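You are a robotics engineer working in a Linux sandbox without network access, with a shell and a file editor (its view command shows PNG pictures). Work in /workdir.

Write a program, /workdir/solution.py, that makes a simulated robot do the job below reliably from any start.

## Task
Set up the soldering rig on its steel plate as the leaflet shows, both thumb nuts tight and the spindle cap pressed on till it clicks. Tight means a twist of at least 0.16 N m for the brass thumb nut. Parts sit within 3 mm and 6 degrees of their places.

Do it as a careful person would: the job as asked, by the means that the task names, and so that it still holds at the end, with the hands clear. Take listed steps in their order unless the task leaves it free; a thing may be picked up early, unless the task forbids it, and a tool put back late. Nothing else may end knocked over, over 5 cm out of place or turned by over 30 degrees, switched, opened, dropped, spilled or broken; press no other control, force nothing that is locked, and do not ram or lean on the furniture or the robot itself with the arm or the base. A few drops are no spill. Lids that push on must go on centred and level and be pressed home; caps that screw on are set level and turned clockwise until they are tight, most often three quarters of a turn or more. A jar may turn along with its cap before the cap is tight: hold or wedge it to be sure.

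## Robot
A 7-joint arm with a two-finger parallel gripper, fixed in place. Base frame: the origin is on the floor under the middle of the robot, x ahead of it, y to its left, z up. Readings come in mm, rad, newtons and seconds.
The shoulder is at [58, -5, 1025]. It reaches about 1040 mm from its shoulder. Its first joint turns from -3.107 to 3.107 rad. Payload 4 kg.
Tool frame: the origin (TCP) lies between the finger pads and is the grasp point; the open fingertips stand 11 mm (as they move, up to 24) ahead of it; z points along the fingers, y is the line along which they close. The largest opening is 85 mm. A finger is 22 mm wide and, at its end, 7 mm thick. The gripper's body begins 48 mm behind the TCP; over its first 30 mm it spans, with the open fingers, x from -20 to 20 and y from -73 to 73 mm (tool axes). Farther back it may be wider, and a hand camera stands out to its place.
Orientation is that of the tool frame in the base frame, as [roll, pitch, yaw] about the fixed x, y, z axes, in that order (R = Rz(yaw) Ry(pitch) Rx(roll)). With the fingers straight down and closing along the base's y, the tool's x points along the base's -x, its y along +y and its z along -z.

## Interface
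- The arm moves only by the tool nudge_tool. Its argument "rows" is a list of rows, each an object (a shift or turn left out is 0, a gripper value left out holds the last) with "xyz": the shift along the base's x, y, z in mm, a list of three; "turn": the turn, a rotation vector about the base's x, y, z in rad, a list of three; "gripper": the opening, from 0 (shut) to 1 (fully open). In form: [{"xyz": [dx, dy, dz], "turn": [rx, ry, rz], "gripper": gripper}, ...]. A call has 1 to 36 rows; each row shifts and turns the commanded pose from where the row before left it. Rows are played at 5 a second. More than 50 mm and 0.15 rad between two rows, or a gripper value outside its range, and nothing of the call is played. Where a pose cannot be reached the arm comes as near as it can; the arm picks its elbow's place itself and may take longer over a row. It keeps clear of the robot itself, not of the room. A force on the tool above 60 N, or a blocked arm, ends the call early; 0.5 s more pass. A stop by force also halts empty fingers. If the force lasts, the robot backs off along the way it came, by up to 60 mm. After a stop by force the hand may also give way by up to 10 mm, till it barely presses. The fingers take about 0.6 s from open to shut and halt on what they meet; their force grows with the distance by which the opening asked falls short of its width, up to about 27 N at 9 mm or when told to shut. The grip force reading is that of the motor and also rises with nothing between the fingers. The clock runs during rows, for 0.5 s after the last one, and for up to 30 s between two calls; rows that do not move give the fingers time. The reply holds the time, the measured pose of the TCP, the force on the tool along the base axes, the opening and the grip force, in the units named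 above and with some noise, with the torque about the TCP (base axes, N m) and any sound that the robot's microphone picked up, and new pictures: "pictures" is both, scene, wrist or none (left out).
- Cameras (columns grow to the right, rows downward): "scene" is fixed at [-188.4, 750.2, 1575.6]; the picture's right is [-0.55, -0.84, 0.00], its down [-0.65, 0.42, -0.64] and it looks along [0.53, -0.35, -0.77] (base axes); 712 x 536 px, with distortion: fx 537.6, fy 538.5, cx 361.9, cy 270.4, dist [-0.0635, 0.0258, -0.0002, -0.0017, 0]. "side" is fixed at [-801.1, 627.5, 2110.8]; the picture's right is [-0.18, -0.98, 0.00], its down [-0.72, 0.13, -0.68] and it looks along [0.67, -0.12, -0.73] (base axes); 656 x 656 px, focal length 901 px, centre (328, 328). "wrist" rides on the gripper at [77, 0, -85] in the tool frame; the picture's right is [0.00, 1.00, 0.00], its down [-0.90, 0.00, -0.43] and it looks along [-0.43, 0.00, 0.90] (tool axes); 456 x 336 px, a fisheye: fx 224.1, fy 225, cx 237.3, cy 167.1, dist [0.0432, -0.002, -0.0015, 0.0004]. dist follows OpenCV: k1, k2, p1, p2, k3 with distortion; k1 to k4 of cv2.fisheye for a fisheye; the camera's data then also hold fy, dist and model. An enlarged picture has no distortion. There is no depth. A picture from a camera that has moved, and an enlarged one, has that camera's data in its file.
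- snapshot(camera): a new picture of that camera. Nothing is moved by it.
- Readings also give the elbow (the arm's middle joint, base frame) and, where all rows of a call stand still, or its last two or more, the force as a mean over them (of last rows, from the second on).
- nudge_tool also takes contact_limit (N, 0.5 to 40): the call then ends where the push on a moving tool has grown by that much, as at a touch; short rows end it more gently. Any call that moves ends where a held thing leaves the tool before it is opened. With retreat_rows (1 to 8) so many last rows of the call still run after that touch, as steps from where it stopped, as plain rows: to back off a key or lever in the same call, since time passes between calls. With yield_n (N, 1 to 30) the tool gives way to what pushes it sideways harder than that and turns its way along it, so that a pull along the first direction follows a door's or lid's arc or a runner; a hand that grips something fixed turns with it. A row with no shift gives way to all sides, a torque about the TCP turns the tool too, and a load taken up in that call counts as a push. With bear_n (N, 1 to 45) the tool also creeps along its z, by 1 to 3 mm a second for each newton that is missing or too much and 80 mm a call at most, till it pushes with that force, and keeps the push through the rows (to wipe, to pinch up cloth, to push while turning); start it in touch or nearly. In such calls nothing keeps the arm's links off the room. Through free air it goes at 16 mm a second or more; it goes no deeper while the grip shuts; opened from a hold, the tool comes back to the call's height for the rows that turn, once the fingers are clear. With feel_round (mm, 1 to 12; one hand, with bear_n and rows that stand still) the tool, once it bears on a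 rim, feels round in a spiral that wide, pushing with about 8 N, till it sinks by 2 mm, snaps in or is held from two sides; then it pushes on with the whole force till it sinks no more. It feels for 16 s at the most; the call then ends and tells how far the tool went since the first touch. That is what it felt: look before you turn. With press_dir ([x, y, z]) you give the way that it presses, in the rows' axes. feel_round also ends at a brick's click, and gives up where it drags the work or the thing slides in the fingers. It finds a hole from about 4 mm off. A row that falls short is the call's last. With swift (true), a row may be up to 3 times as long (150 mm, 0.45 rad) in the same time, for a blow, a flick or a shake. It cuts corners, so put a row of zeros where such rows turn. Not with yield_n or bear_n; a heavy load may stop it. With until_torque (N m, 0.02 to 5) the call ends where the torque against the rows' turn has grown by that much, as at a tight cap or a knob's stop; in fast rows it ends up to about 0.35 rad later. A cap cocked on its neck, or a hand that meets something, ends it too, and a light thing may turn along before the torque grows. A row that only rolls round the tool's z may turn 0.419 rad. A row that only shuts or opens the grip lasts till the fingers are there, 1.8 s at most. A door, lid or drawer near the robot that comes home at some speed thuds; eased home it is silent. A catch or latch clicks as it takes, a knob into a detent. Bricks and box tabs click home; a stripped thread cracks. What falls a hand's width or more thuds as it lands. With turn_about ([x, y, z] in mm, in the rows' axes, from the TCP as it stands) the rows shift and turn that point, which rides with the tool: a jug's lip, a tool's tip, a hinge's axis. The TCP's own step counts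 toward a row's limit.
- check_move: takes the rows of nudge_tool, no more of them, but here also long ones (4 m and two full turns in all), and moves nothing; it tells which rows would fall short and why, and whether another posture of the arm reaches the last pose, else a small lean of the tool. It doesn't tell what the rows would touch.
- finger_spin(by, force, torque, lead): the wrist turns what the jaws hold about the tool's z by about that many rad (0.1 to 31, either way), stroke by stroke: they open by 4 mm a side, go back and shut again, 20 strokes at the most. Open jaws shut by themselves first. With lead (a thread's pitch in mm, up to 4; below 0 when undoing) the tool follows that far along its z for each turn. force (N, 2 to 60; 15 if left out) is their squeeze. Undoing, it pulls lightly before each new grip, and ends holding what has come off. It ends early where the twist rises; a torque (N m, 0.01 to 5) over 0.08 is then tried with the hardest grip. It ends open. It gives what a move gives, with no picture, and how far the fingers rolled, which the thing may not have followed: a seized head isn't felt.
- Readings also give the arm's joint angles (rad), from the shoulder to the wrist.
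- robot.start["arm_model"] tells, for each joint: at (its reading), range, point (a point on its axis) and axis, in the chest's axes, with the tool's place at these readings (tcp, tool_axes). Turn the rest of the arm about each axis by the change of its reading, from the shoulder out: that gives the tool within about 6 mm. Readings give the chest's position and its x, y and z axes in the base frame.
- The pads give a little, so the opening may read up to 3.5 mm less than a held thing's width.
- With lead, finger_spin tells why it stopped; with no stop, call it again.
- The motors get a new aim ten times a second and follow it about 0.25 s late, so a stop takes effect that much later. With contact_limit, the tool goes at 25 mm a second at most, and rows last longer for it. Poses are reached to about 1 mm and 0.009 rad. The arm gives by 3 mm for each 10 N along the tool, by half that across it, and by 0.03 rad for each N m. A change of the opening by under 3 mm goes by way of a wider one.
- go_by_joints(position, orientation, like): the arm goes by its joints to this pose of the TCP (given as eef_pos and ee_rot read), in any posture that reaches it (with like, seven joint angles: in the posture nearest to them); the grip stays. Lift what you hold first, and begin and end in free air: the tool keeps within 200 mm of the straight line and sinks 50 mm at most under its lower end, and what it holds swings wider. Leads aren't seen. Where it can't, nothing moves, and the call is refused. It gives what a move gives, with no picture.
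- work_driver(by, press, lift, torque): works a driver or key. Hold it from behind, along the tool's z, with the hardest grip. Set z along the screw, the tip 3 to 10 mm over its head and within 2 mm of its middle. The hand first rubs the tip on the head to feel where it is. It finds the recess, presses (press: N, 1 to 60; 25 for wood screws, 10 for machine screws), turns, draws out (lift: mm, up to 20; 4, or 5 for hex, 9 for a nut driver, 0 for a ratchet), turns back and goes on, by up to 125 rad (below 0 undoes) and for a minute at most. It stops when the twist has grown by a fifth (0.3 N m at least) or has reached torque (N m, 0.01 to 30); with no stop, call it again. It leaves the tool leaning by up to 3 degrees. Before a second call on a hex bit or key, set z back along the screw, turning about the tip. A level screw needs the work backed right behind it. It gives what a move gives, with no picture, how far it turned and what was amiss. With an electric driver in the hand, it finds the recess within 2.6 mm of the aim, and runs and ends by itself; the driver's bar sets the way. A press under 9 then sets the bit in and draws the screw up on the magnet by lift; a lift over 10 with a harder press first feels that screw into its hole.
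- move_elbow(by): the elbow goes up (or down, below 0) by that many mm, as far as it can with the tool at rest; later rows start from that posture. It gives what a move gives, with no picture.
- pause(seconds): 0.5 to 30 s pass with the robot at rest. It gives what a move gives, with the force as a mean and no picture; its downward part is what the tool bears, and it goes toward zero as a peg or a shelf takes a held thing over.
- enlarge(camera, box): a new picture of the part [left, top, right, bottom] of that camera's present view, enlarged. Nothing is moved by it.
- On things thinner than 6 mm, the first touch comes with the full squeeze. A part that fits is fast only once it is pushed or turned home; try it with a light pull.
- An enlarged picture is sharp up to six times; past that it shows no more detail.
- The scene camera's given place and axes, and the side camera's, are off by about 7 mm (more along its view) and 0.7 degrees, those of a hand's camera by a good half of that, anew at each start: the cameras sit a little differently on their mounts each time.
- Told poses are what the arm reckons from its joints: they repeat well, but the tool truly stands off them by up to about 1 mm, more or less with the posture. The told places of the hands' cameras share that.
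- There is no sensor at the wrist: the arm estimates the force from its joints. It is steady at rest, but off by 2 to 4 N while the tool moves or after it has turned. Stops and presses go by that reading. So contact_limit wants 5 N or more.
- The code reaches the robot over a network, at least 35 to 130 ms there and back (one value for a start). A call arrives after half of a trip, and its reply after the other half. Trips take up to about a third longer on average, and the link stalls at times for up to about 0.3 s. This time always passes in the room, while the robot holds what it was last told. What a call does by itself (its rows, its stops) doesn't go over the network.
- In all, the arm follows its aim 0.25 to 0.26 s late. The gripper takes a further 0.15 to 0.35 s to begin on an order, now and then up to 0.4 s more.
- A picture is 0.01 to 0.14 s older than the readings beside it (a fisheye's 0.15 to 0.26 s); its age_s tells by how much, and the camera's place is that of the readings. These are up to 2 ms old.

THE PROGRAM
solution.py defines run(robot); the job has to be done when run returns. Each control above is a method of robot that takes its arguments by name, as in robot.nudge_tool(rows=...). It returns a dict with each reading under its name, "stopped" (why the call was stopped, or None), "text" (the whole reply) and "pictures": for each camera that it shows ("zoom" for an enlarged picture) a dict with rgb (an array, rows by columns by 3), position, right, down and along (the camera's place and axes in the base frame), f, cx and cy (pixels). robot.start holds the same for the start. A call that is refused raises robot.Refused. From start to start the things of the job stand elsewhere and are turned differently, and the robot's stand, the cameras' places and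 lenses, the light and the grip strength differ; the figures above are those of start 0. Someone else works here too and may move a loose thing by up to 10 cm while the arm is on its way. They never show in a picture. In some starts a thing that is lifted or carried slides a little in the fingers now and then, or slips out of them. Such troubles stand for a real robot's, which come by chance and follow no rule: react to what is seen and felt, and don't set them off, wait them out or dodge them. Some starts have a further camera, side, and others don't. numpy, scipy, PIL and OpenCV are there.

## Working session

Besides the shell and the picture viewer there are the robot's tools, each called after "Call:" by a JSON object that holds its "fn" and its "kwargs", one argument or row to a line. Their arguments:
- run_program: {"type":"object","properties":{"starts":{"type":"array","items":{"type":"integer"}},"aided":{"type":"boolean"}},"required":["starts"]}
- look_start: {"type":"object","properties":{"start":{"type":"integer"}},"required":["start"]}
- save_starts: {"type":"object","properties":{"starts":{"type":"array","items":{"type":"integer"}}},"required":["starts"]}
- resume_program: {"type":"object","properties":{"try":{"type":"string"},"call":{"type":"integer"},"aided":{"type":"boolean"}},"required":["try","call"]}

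Start 0 reads:
clock: 0.0
eef_pos: [529.2, 60.7, 1011.2]
ee_rot: [-3.14, 0.002, -3.14]
ft_force: [0.0, 0.0, 0.0]
ft_torque: [0.0, 0.0, 0.0]
width: 85.2
gripper_force: 0.0
joint angles: [-0.428, 0.592, -0.956, 1.415, 0.483, 1.381, 2.604]
elbow: [266.2, -103.0, 1376.9]
chest position: [-0.1, -0.1, 1024.8]
chest axes: [[1.0, 0.0004, 0.0], [-0.0004, 1.0, 0.0], [0.0, 0.0, 1.0]]
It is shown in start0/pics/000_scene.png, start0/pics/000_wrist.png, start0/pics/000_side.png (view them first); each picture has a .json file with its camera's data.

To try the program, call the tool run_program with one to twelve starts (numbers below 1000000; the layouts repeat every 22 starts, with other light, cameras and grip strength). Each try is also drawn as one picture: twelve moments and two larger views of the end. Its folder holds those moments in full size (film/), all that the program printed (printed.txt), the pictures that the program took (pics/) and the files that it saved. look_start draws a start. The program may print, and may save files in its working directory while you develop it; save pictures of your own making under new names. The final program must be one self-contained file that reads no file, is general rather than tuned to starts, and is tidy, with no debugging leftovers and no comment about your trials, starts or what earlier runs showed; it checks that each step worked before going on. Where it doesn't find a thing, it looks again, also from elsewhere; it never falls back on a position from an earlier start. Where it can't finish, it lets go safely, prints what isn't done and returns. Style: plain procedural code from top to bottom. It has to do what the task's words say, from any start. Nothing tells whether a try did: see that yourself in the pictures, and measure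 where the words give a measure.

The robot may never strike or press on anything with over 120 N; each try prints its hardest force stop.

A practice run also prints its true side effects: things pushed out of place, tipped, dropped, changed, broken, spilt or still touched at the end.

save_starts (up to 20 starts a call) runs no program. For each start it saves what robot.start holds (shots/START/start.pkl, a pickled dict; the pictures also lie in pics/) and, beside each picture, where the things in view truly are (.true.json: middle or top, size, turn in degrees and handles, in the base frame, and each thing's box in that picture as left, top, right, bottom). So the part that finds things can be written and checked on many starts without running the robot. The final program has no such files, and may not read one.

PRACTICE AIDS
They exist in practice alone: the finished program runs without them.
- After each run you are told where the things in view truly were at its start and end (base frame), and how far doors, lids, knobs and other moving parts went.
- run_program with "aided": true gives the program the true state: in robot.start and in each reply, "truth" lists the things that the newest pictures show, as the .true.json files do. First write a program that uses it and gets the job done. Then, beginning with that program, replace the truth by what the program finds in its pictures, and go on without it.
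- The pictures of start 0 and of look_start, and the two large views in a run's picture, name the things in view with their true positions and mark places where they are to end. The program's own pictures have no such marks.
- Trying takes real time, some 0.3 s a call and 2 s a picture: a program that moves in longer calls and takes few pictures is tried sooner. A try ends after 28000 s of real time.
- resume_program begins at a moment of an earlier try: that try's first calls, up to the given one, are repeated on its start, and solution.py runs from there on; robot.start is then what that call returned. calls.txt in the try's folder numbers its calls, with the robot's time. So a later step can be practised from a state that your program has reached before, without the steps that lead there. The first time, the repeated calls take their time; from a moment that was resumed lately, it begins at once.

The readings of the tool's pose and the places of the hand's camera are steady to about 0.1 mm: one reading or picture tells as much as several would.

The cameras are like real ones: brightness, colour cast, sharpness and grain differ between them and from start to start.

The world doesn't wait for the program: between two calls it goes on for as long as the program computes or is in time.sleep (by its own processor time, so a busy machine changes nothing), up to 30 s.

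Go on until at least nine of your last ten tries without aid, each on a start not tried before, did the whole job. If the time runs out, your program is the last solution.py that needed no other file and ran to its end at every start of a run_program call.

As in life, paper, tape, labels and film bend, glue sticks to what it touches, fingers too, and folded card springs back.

```bash
cd /workdir; ls -laR . | head -50; cat start0/pics/*.json; nproc; free -g; python3 -c "import cv2, scipy, numpy; print(cv2.__version__, scipy.__version__, numpy.__version__)"
```

```text
.:
total 16
drwxr-xr-x  4 agent agent 4096 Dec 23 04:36 .
drwxr-xr-x 22 root  root  4096 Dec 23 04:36 ..
drwxr-xr-x  2 agent agent 4096 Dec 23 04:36 pics
drwxr-xr-x  3 agent agent 4096 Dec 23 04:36 start0

./pics:
total 8
drwxr-xr-x 2 agent agent 4096 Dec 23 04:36 .
drwxr-xr-x 4 agent agent 4096 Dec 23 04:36 ..

./start0:
total 12
drwxr-xr-x 3 agent agent 4096 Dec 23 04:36 .
drwxr-xr-x 4 agent agent 4096 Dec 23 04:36 ..
drwxr-xr-x 2 agent agent 4096 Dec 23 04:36 pics

./start0/pics:
total 1504
drwxr-xr-x 2 agent agent   4096 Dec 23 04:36 .
drwxr-xr-x 3 agent agent   4096 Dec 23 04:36 ..
-rw-r--r-- 1 agent agent    278 Jan  1  1970 000_scene.json
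-rw-r--r-- 1 agent agent 646842 Jan  1  1970 000_scene.png
-rw-r--r-- 1 agent agent    196 Jan  1  1970 000_side.json
-rw-r--r-- 1 agent agent 667872 Jan  1  1970 000_side.png
-rw-r--r-- 1 agent agent    270 Jan  1  1970 000_wrist.json
-rw-r--r-- 1 agent agent 198506 Jan  1  1970 000_wrist.png
{"position": [-188.4, 750.2, 1575.6], "right": [-0.5455, -0.8381, 0.0], "down": [-0.6463, 0.4207, -0.6366], "along": [0.5336, -0.3473, -0.7712], "f": 537.6, "cx": 361.9, "cy": 270.4, "fy": 538.5, "dist": [-0.0635, 0.0258, -0.0002, -0.0017, 0], "model": "radial", "age_s": 0.118}{"position": [-801.1, 627.5, 2110.8], "right": [-0.1769, -0.9842, 0.0], "down": [-0.7178, 0.129, -0.6842], "along": [0.6735, -0.121, -0.7293], "f": 901.2, "cx": 328.0, "cy": 328.0, "age_s": 0.068}{"position": [452.6, 60.1, 1095.4], "right": [-0.0007, 1.0, -0.0005], "down": [0.9022, 0.0009, 0.4312], "along": [0.4312, -0.0002, -0.9022], "f": 224.1, "cx": 237.3, "cy": 167.1, "fy": 225.0, "dist": [0.0432, -0.002, -0.0015, 0.0004], "model": "fisheye", "age_s": 0.225}2
               total        used        free      shared  buff/cache   available
Mem:               3           0           3           0           0           3
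Swap:              0           0           0
4.12.0 1.16.1 2.3.5
```

View /workdir/start0/pics/000_scene.png

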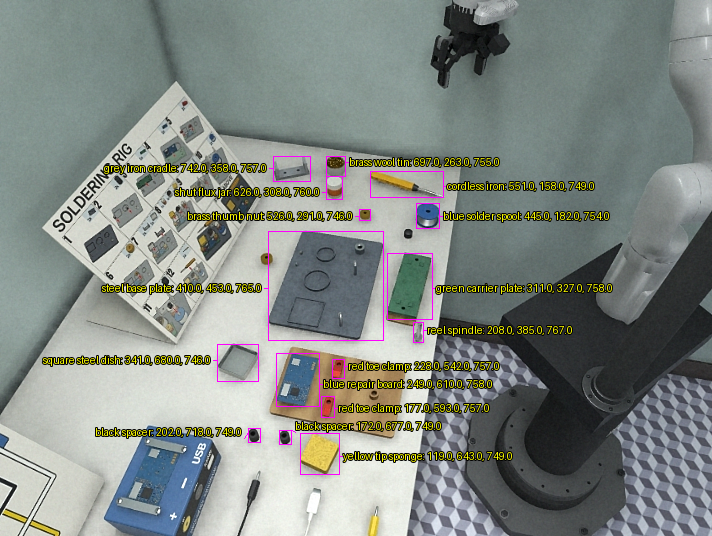

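View /workdir/start0/pics/000_wrist.png

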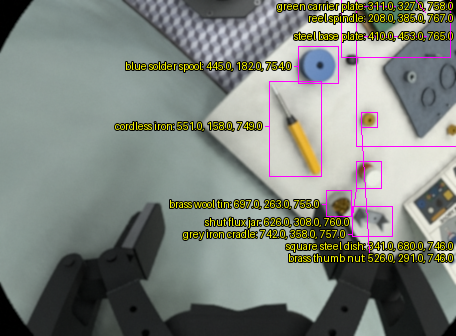

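View /workdir/start0/pics/000_side.png

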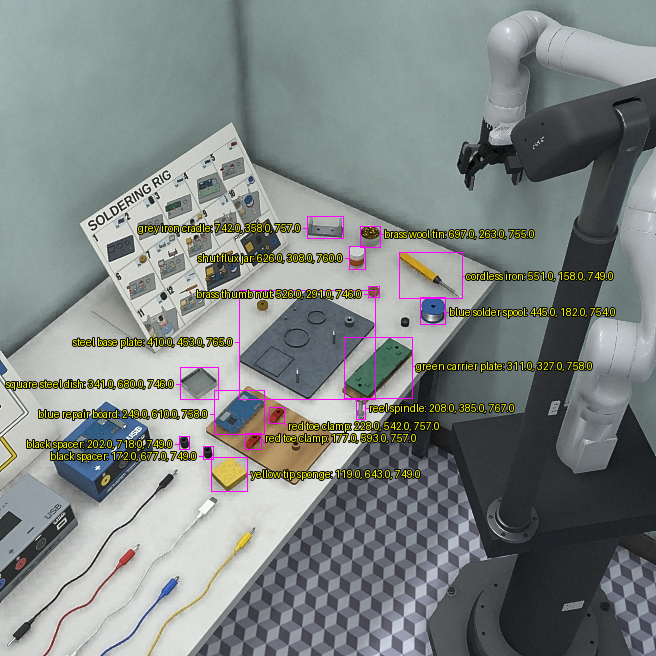

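Call:
{"fn": "save_starts", "kwargs": {
  "starts": [0,1,2,3,4,5,6,7,8,9,10,11,12,13,14,15,16,17,18,19]
}}

```text
shots/0: start.pkl, pics/000_scene.true.json, pics/000_wrist.true.json, pics/000_side.true.json
shots/1: start.pkl, pics/000_scene.true.json, pics/000_wrist.true.json, pics/000_side.true.json
shots/2: start.pkl, pics/000_scene.true.json, pics/000_wrist.true.json, pics/000_side.true.json
shots/3: start.pkl, pics/000_scene.true.json, pics/000_wrist.true.json, pics/000_side.true.json
shots/4: start.pkl, pics/000_scene.true.json, pics/000_wrist.true.json, pics/000_side.true.json
shots/5: start.pkl, pics/000_scene.true.json, pics/000_wrist.true.json, pics/000_side.true.json
shots/6: start.pkl, pics/000_scene.true.json, pics/000_wrist.true.json, pics/000_side.true.json
shots/7: start.pkl, pics/000_scene.true.json, pics/000_wrist.true.json, pics/000_side.true.json
shots/8: start.pkl, pics/000_scene.true.json, pics/000_wrist.true.json, pics/000_side.true.json
shots/9: start.pkl, pics/000_scene.true.json, pics/000_wrist.true.json, pics/000_side.true.json
shots/10: start.pkl, pics/000_scene.true.json, pics/000_wrist.true.json, pics/000_side.true.json
shots/11: start.pkl, pics/000_scene.true.json, pics/000_wrist.true.json, pics/000_side.true.json
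shots/12: start.pkl, pics/000_scene.true.json, pics/000_wrist.true.json, pics/000_side.true.json
shots/13: start.pkl, pics/000_scene.true.json, pics/000_wrist.true.json, pics/000_side.true.json
shots/14: start.pkl, pics/000_scene.true.json, pics/000_wrist.true.json, pics/000_side.true.json
shots/15: start.pkl, pics/000_scene.true.json, pics/000_wrist.true.json, pics/000_side.true.json
shots/16: start.pkl, pics/000_scene.true.json, pics/000_wrist.true.json, pics/000_side.true.json
shots/17: start.pkl, pics/000_scene.true.json, pics/000_wrist.true.json, pics/000_side.true.json
shots/18: start.pkl, pics/000_scene.true.json, pics/000_wrist.true.json, pics/000_side.true.json
shots/19: start.pkl, pics/000_scene.true.json, pics/000_wrist.true.json, pics/000_side.true.json
```

```bash
cd /workdir; ls -R shots | head -40; cat shots/0/pics/*scene*.true.json
```

```text
shots:
0
1
10
11
12
13
14
15
16
17
18
19
2
3
4
5
6
7
8
9

shots/0:
pics
start.pkl

shots/0/pics:
000_scene.json
000_scene.png
000_scene.true.json
000_side.json
000_side.png
000_side.true.json
000_wrist.json
000_wrist.png
000_wrist.true.json

shots/1:
pics
start.pkl
{"time_s": 0.0, "things": [{"name": "steel base plate", "centre": [410.0, 453.0, 765.0], "size": [240.0, 176.0, 51.0], "yaw": -45.0, "tilt": 0, "foot_top_z": [740.0, 791.0], "box": [268, 231, 383, 340]}, {"name": "green carrier plate", "centre": [311.0, 327.0, 758.0], "size": [150.0, 56.0, 9.0], "yaw": -48.0, "tilt": 0, "foot_top_z": [754.0, 763.0], "box": [387, 253, 432, 319]}, {"name": "blue repair board", "centre": [249.0, 610.0, 758.0], "size": [92.0, 49.0, 3.0], "yaw": -45.0, "tilt": 0, "foot_top_z": [756.0, 759.0], "box": [276, 353, 319, 406]}, {"name": "black spacer", "centre": [202.0, 718.0, 749.0], "size": [16.0, 16.0, 18.0], "yaw": 55.0, "tilt":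 0, "foot_top_z": [740.0, 758.0], "box": [248, 428, 260, 442]}, {"name": "red toe clamp", "centre": [177.0, 593.0, 757.0], "size": [32.0, 14.0, 8.0], "yaw": -45.0, "tilt": 0, "foot_top_z": [753.0, 761.0], "box": [321, 396, 334, 417]}, {"name": "black spacer", "centre": [172.0, 677.0, 749.0], "size": [16.0, 16.0, 18.0], "yaw": 147.0, "tilt": 0, "foot_top_z": [740.0, 758.0], "box": [279, 430, 291, 444]}, {"name": "red toe clamp", "centre": [228.0, 542.0, 757.0], "size": [32.0, 14.0, 8.0], "yaw": -45.0, "tilt": 0, "foot_top_z": [753.0, 761.0], "box": [332, 359, 344, 378]}, {"name": "reel spindle", "centre": [208.0, 385.0, 767.0], "size": [16.0, 16.0, 54.0], "yaw": 151.0, "tilt": 0, "foot_top_z": [740.0, 794.0], "box": [413, 322, 423, 342]}, {"name": "blue solder spool", "centre": [445.0, 182.0, 754.0], "size": [50.0, 48.0, 28.0], "yaw": 123.0, "tilt": 0, "foot_top_z": [740.0, 768.0], "box": [416, 203, 439, 228]}, {"name": "square steel dish", "centre": [341.0, 680.0, 746.0], "size": [54.0, 54.0, 13.0], "yaw": 35.0, "tilt": 0, "foot_top_z": [740.0, 753.0], "box": [217, 344, 258, 381]}, {"name": "yellow tip sponge", "centre": [119.0, 643.0, 749.0], "size": [47.0, 47.0, 18.0], "yaw": -147.0, "tilt": 0, "foot_top_z": [740.0, 758.0], "box": [300, 433, 339, 474]}, {"name": "brass wool tin", "centre": [697.0, 263.0, 755.0], "size": [46.0, 46.0, 31.0], "yaw": 23.0, "tilt": 0, "foot_top_z": [740.0, 771.0], "box": [326, 156, 345, 176]}, {"name": "shut flux jar", "centre": [626.0, 308.0, 760.0], "size": [34.0, 34.0, 40.0], "yaw": 31.0, "tilt": 0, "foot_top_z": [740.0, 780.0], "box": [326, 176, 342, 199]}, {"name": "grey iron cradle", "centre": [742.0, 358.0, 757.0], "size": [80.0, 28.0, 35.0], "yaw": -106.0, "tilt": 0, "foot_top_z": [740.0, 775.0], "box": [273, 156, 310, 181]}, {"name":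 "cordless iron", "centre": [551.0, 158.0, 749.0], "size": [181.0, 19.0, 19.0], "yaw": 32.0, "tilt": 0, "foot_top_z": [740.0, 759.0], "box": [370, 171, 443, 197]}, {"name": "brass thumb nut", "centre": [526.0, 291.0, 746.0], "size": [24.0, 23.0, 13.0], "yaw": 174.0, "tilt": 0, "foot_top_z": [740.0, 753.0], "box": [359, 209, 370, 220]}]}
```

```bash
cd /workdir; python3 -c "
import pickle
s=pickle.load(open('shots/0/start.pkl','rb'))
for k,v in s.items():
    if k=='pictures':
        for c,p in v.items(): print(c,{a:(b if a!='rgb' else b.shape) for a,b in p.items()})
    else: print(k,v)
"
python3 - <<'E'
import cv2, numpy as np
ims=[cv2.imread(f'/workdir/shots/{i}/pics/000_scene.png') for i in range(20)]
print([i.shape for i in ims])
def mont(ims,cols,w,h):
    ims=[cv2.resize(i,(w,h),interpolation=cv2.INTER_AREA) for i in ims]
    while len(ims)%cols: ims.append(np.zeros_like(ims[0]))
    return np.vstack([np.hstack(ims[i:i+cols]) for i in range(0,len(ims),cols)])
cv2.imwrite('/workdir/pics/m0.png',mont(ims[:6],3,640,480))
cv2.imwrite('/workdir/pics/m1.png',mont(ims[6:12],3,640,480))
cv2.imwrite('/workdir/pics/m2.png',mont(ims[12:20],3,640,480))
E
```

```text
stopped None
text clock: 0.0
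eef_pos: [529.2, 60.7, 1011.2]
ee_rot: [-3.14, 0.002, -3.14]
ft_force: [0.0, 0.0, 0.0]
ft_torque: [0.0, 0.0, 0.0]
width: 85.2
gripper_force: 0.0
joint angles: [-0.428, 0.592, -0.956, 1.415, 0.483, 1.381, 2.604]
elbow: [266.2, -103.0, 1376.9]
chest position: [-0.1, -0.1, 1024.8]
chest axes: [[1.0, 0.0004, 0.0], [-0.0004, 1.0, 0.0], [0.0, 0.0, 1.0]]
clock 0.0
eef_pos [529.2, 60.7, 1011.2]
ee_rot [-3.14, 0.002, -3.14]
ft_force [0.0, 0.0, 0.0]
ft_torque [0.0, 0.0, 0.0]
width 85.2
gripper_force 0.0
joint angles [-0.428, 0.592, -0.956, 1.415, 0.483, 1.381, 2.604]
elbow [266.2, -103.0, 1376.9]
chest position [-0.1, -0.1, 1024.8]
chest axes [[1.0, 0.0004, 0.0], [-0.0004, 1.0, 0.0], [0.0, 0.0, 1.0]]
scene {'position': array([-188.4,  750.2, 1575.6]), 'right': array([-0.5455, -0.8381,  0.    ]), 'down': array([-0.6463,  0.4207, -0.6366]), 'along': array([ 0.5336, -0.3473, -0.7712]), 'f': 537.6, 'cx': 361.9, 'cy': 270.4, 'fy': 538.5, 'dist': array([-0.0635,  0.0258, -0.0002, -0.0017,  0.    ]), 'model': 'radial', 'age_s': 0.118, 'rgb': (536, 712, 3)}
wrist {'position': array([ 452.6,   60.1, 1095.4]), 'right': array([-7.e-04,  1.e+00, -5.e-04]), 'down': array([9.022e-01, 9.000e-04, 4.312e-01]), 'along': array([ 4.312e-01, -2.000e-04, -9.022e-01]), 'f': 224.1, 'cx': 237.3, 'cy': 167.1, 'fy': 225.0, 'dist': array([ 0.0432, -0.002 , -0.0015,  0.0004]), 'model': 'fisheye', 'age_s': 0.225, 'rgb': (336, 456, 3)}
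side {'position': array([-801.1,  627.5, 2110.8]), 'right': array([-0.1769, -0.9842,  0.    ]), 'down': array([-0.7178,  0.129 , -0.6842]), 'along': array([ 0.6735, -0.121 , -0.7293]), 'f': 901.2, 'cx': 328.0, 'cy': 328.0, 'age_s': 0.068, 'rgb': (656, 656, 3)}
arm_model {'at': [-0.42743, 0.59132, -0.95679, 1.41476, 0.48398, 1.38038, 2.60403], 'range': [[-3.05433, 3.05433], [-2.19911, 2.19911], [-3.05433, 3.05433], [0.03491, 2.53073], [-3.05433, 3.05433], [-2.04204, 2.04204], [-3.05433, 3.05433]], 'point': [[60.0, 0.0, -128.4], [57.8, -4.9, 0.0], [161.8, -59.3, 174.7], [266.2, -102.8, 352.2], [439.6, 7.2, 315.9], [528.8, 60.6, 295.9], [529.0, 60.6, 128.5]], 'axis': [[0.0, 0.0, 1.0], [0.4145, 0.9101, 0.0], [-0.5073, 0.231, -0.8302], [-0.3787, 0.8056, 0.4556], [-0.8435, -0.503, 0.1883], [-0.5124, 0.8587, -0.0016], [-0.0016, 0.0009, 1.0]], 'slides': [False, False, False, False, False, False, False], 'tcp': [529.2, 60.5, -13.6], 'tool_axes': [[-1.0, -0.0005, -0.0016], [-0.0005, 1.0, -0.0009], [0.0016, -0.0009, -1.0]]}
[(536, 712, 3), (536, 712, 3), (536, 712, 3), (536, 712, 3), (536, 712, 3), (536, 712, 3), (536, 712, 3), (536, 712, 3), (536, 712, 3), (536, 712, 3), (536, 712, 3), (536, 712, 3), (536, 712, 3), (536, 712, 3), (536, 712, 3), (536, 712, 3), (536, 712, 3), (536, 712, 3), (536, 712, 3), (536, 712, 3)]
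```

View /workdir/pics/m0.png

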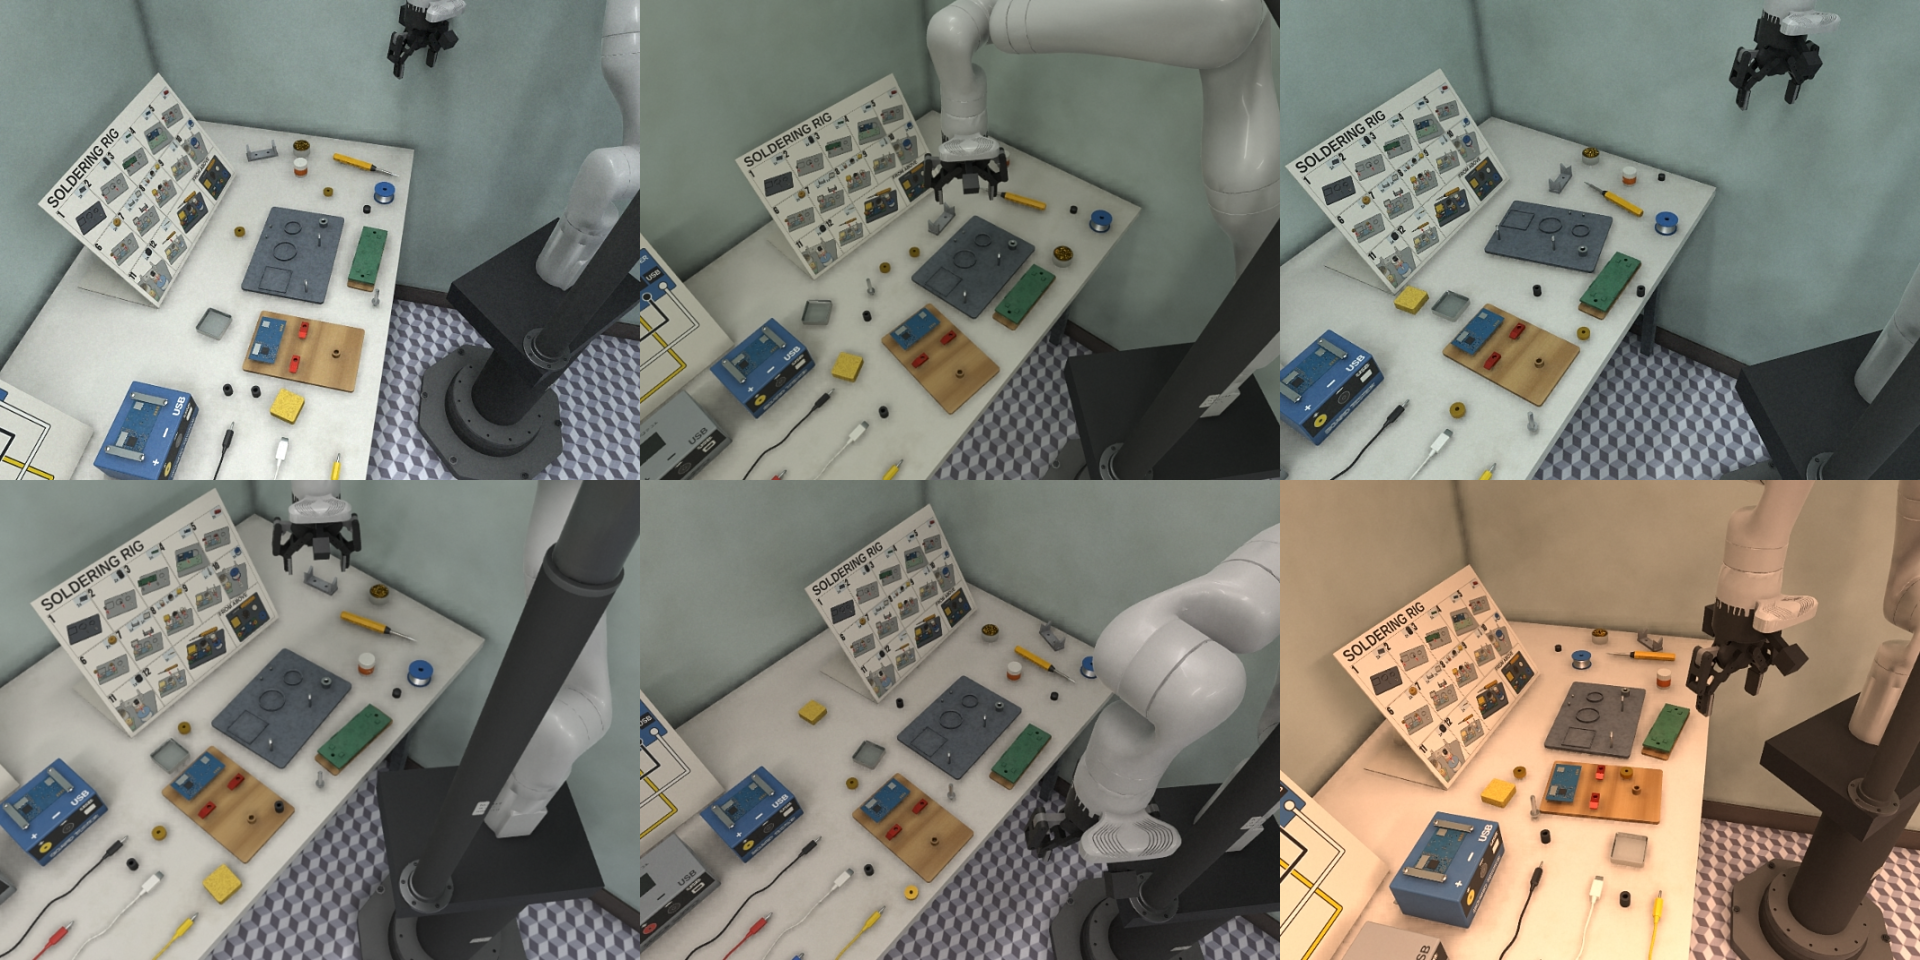

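```bash
cd /workdir; cat > solution.py <<'E'
def run(robot):
    r = robot.enlarge(camera="side", box=[70,110,300,350])
    print(r["text"]); print({k:(v if k!='rgb' else v.shape) for k,v in r["pictures"]["zoom"].items()})
    for box in ([80,200,190,310],[140,160,250,270],[190,130,300,240],[110,250,220,360],[180,200,290,310]):
        r = robot.enlarge(camera="side", box=box)
    r = robot.enlarge(camera="scene", box=[260,220,440,355])
    print(r["text"]); print({k:(v if k!='rgb' else v.shape) for k,v in r["pictures"]["zoom"].items()})
    r = robot.enlarge(camera="scene", box=[240,330,420,480])
    r = robot.enlarge(camera="scene", box=[270,130,450,250])
    r = robot.enlarge(camera="wrist", box=[260,40,400,200])
    print(r["text"]); print({k:(v if k!='rgb' else v.shape) for k,v in r["pictures"]["zoom"].items()})
E
```

```text
(no output)
```

Call:
{"fn": "run_program", "kwargs": {
  "starts": [0]
}}

```text
start 0: the program ran to its end; ended at 2 s after 10 calls; force stops 0; side effects: none; picture: runs/002_start0/film.png
truly, at the start (base frame, mm): steel base plate middle [410.0, 453.0, 765.0], turned -45.0 degrees; green carrier plate middle [311.0, 327.0, 758.0], turned -48.0 degrees; blue repair board middle [249.0, 610.0, 758.0], turned -45.0 degrees; black spacer middle [202.0, 718.0, 749.0], turned 55.0 degrees; red toe clamp middle [177.0, 593.0, 757.0], turned -45.0 degrees; black spacer middle [172.0, 677.0, 749.0], turned 147.0 degrees; red toe clamp middle [228.0, 542.0, 757.0], turned -45.0 degrees; reel spindle middle [208.0, 385.0, 767.0], turned 151.0 degrees; blue solder spool middle [445.0, 182.0, 754.0], turned 123.0 degrees; square steel dish middle [341.0, 680.0, 746.0], turned 35.0 degrees; yellow tip sponge middle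 [119.0, 643.0, 749.0], turned -147.0 degrees; brass wool tin middle [697.0, 263.0, 755.0], turned 23.0 degrees; shut flux jar middle [626.0, 308.0, 760.0], turned 31.0 degrees; grey iron cradle middle [742.0, 358.0, 757.0], turned -106.0 degrees; cordless iron middle [551.0, 158.0, 749.0], turned 32.0 degrees; brass thumb nut middle [526.0, 291.0, 746.0], turned 174.0 degrees
truly, at the end (base frame, mm): steel base plate middle [410.0, 453.0, 765.0], turned -45.0 degrees; green carrier plate middle [311.0, 327.0, 758.0], turned -48.0 degrees; blue repair board middle [249.0, 610.0, 758.0], turned -45.0 degrees; black spacer middle [202.0, 718.0, 749.0], turned 55.0 degrees; red toe clamp middle [177.0, 593.0, 757.0], turned -45.0 degrees; black spacer middle [172.0, 677.0, 749.0], turned 147.0 degrees; red toe clamp middle [228.0, 542.0, 757.0], turned -45.0 degrees; reel spindle middle [208.0, 385.0, 767.0], turned 151.0 degrees; blue solder spool middle [445.0, 182.0, 754.0], turned 123.0 degrees; square steel dish middle [341.0, 680.0, 746.0], turned 35.0 degrees; yellow tip sponge middle [119.0, 643.0, 749.0], turned -147.0 degrees; brass wool tin middle [697.0, 263.0, 755.0], turned 23.0 degrees; shut flux jar middle [626.0, 308.0, 760.0], turned 31.0 degrees; grey iron cradle middle [742.0, 358.0, 757.0], turned -106.0 degrees; cordless iron middle [551.0, 158.0, 749.0], turned 32.0 degrees; brass thumb nut middle [526.0, 291.0, 746.0], turned 174.0 degrees
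2.73 times; it has an f, cx and cy of its own
{'position': array([-801.1,  627.5, 2110.8]), 'right': array([-0.1769, -0.9842,  0.    ]), 'down': array([-0.7178,  0.129 , -0.6842]), 'along': array([ 0.6735, -0.121 , -0.7293]), 'f': 2463.2, 'cx': 718.9, 'cy': 595.9, 'age_s': 0.111, 'rgb': (656, 656, 3)}
3.94 times; it has an f, cx and cy of its own
{'position': array([-188.4,  750.2, 1575.6]), 'right': array([-0.5455, -0.8381,  0.    ]), 'down': array([-0.6463,  0.4207, -0.6366]), 'along': array([ 0.5336, -0.3473, -0.7712]), 'f': 2119.5, 'cx': 402.8, 'cy': 201.8, 'age_s': 0.082, 'rgb': (539, 712, 3)}
2.18 times; it has an f, cx and cy of its own
{'position': array([ 452.6,   60. , 1095.4]), 'right': array([-3.e-04,  1.e+00, -5.e-04]), 'down': array([9.022e-01, 5.000e-04, 4.313e-01]), 'along': array([ 4.313e-01, -4.000e-04, -9.022e-01]), 'f': 487.8, 'cx': -35.4, 'cy': 370.5, 'age_s': 0.216, 'rgb': (456, 456, 3)}
```

```bash
cd /workdir; ls -R runs/002_start0; cat runs/002_start0/calls.txt; cat runs/002_start0/printed.txt | head -20
```

```text
runs/002_start0:
calls.txt
film
film.png
pics
printed.txt
solution.py

runs/002_start0/film:
00_0s.png
01_0s.png
02_0s.png
03_0s.png
04_0s.png
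05_0s.png
06_2s.png
07_2s.png
08_2s.png
09_2s.png
10_2s.png
11_2s.png

runs/002_start0/pics:
000_scene.json
000_scene.png
000_side.json
000_side.png
000_wrist.json
000_wrist.png
001_zoom.json
001_zoom.png
002_zoom.json
002_zoom.png
003_zoom.json
003_zoom.png
004_zoom.json
004_zoom.png
005_zoom.json
005_zoom.png
006_zoom.json
006_zoom.png
007_zoom.json
007_zoom.png
008_zoom.json
008_zoom.png
009_zoom.json
009_zoom.png
010_zoom.json
010_zoom.png
1 0.1 s enlarge
2 0.3 s enlarge
3 0.4 s enlarge
4 0.6 s enlarge
5 0.7 s enlarge
6 0.9 s enlarge
7 1.0 s enlarge
8 1.2 s enlarge
9 1.3 s enlarge
10 1.5 s enlarge
2.73 times; it has an f, cx and cy of its own
{'position': array([-801.1,  627.5, 2110.8]), 'right': array([-0.1769, -0.9842,  0.    ]), 'down': array([-0.7178,  0.129 , -0.6842]), 'along': array([ 0.6735, -0.121 , -0.7293]), 'f': 2463.2, 'cx': 718.9, 'cy': 595.9, 'age_s': 0.111, 'rgb': (656, 656, 3)}
3.94 times; it has an f, cx and cy of its own
{'position': array([-188.4,  750.2, 1575.6]), 'right': array([-0.5455, -0.8381,  0.    ]), 'down': array([-0.6463,  0.4207, -0.6366]), 'along': array([ 0.5336, -0.3473, -0.7712]), 'f': 2119.5, 'cx': 402.8, 'cy': 201.8, 'age_s': 0.082, 'rgb': (539, 712, 3)}
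2.18 times; it has an f, cx and cy of its own
{'position': array([ 452.6,   60. , 1095.4]), 'right': array([-3.e-04,  1.e+00, -5.e-04]), 'down': array([9.022e-01, 5.000e-04, 4.313e-01]), 'along': array([ 4.313e-01, -4.000e-04, -9.022e-01]), 'f': 487.8, 'cx': -35.4, 'cy': 370.5, 'age_s': 0.216, 'rgb': (456, 456, 3)}
```

View /workdir/runs/002_start0/film.png

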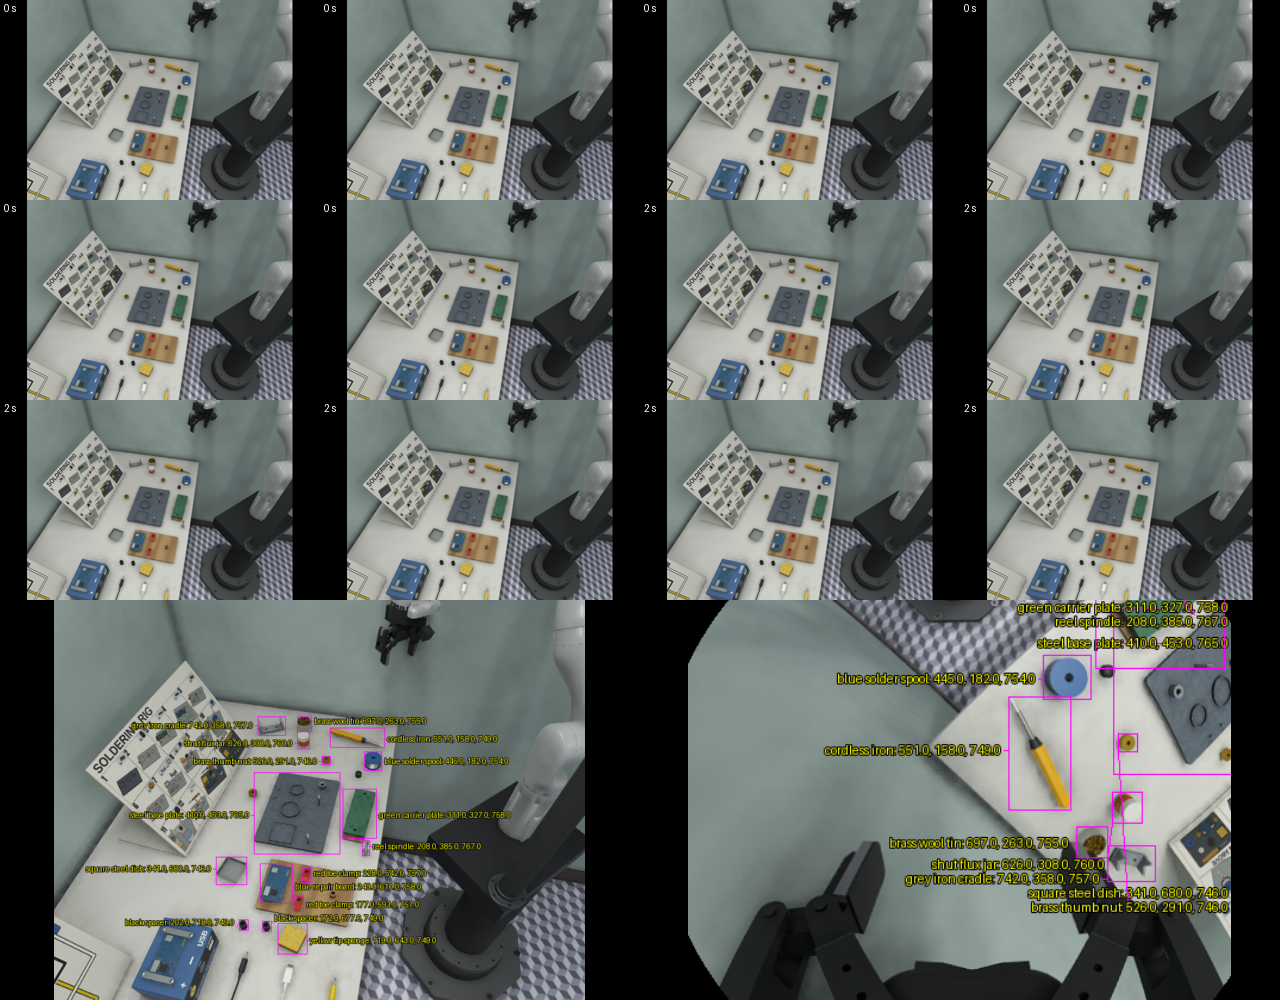

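```bash
cd /workdir; cat > lib.py <<'E'
import cv2, numpy as np, glob, json
def mont(ims,cols,w=None,h=None):
    ims=[cv2.imread(i) if isinstance(i,str) else i for i in ims]
    if w is None:
        w=max(i.shape[1] for i in ims); h=max(i.shape[0] for i in ims)
    out=[]
    for i in ims:
        if i.ndim==2: i=cv2.cvtColor(i,cv2.COLOR_GRAY2BGR)
        s=min(w/i.shape[1],h/i.shape[0])
        if abs(s-1)>1e-6: i=cv2.resize(i,(int(i.shape[1]*s),int(i.shape[0]*s)),interpolation=cv2.INTER_AREA if s<1 else cv2.INTER_CUBIC)
        o=np.zeros((h,w,3),np.uint8); o[:i.shape[0],:i.shape[1]]=i; out.append(o)
    while len(out)%cols: out.append(np.zeros_like(out[0]))
    return np.vstack([np.hstack(out[i:i+cols]) for i in range(0,len(out),cols)])
E
python3 -c "
from lib import *
cv2.imwrite('pics/a.png',mont([f'runs/002_start0/pics/00{i}_zoom.png' for i in range(1,7)],3))
cv2.imwrite('pics/b.png',mont([f'runs/002_start0/pics/{i:03d}_zoom.png' for i in range(7,11)],2))
"
```

```text
(no output)
```

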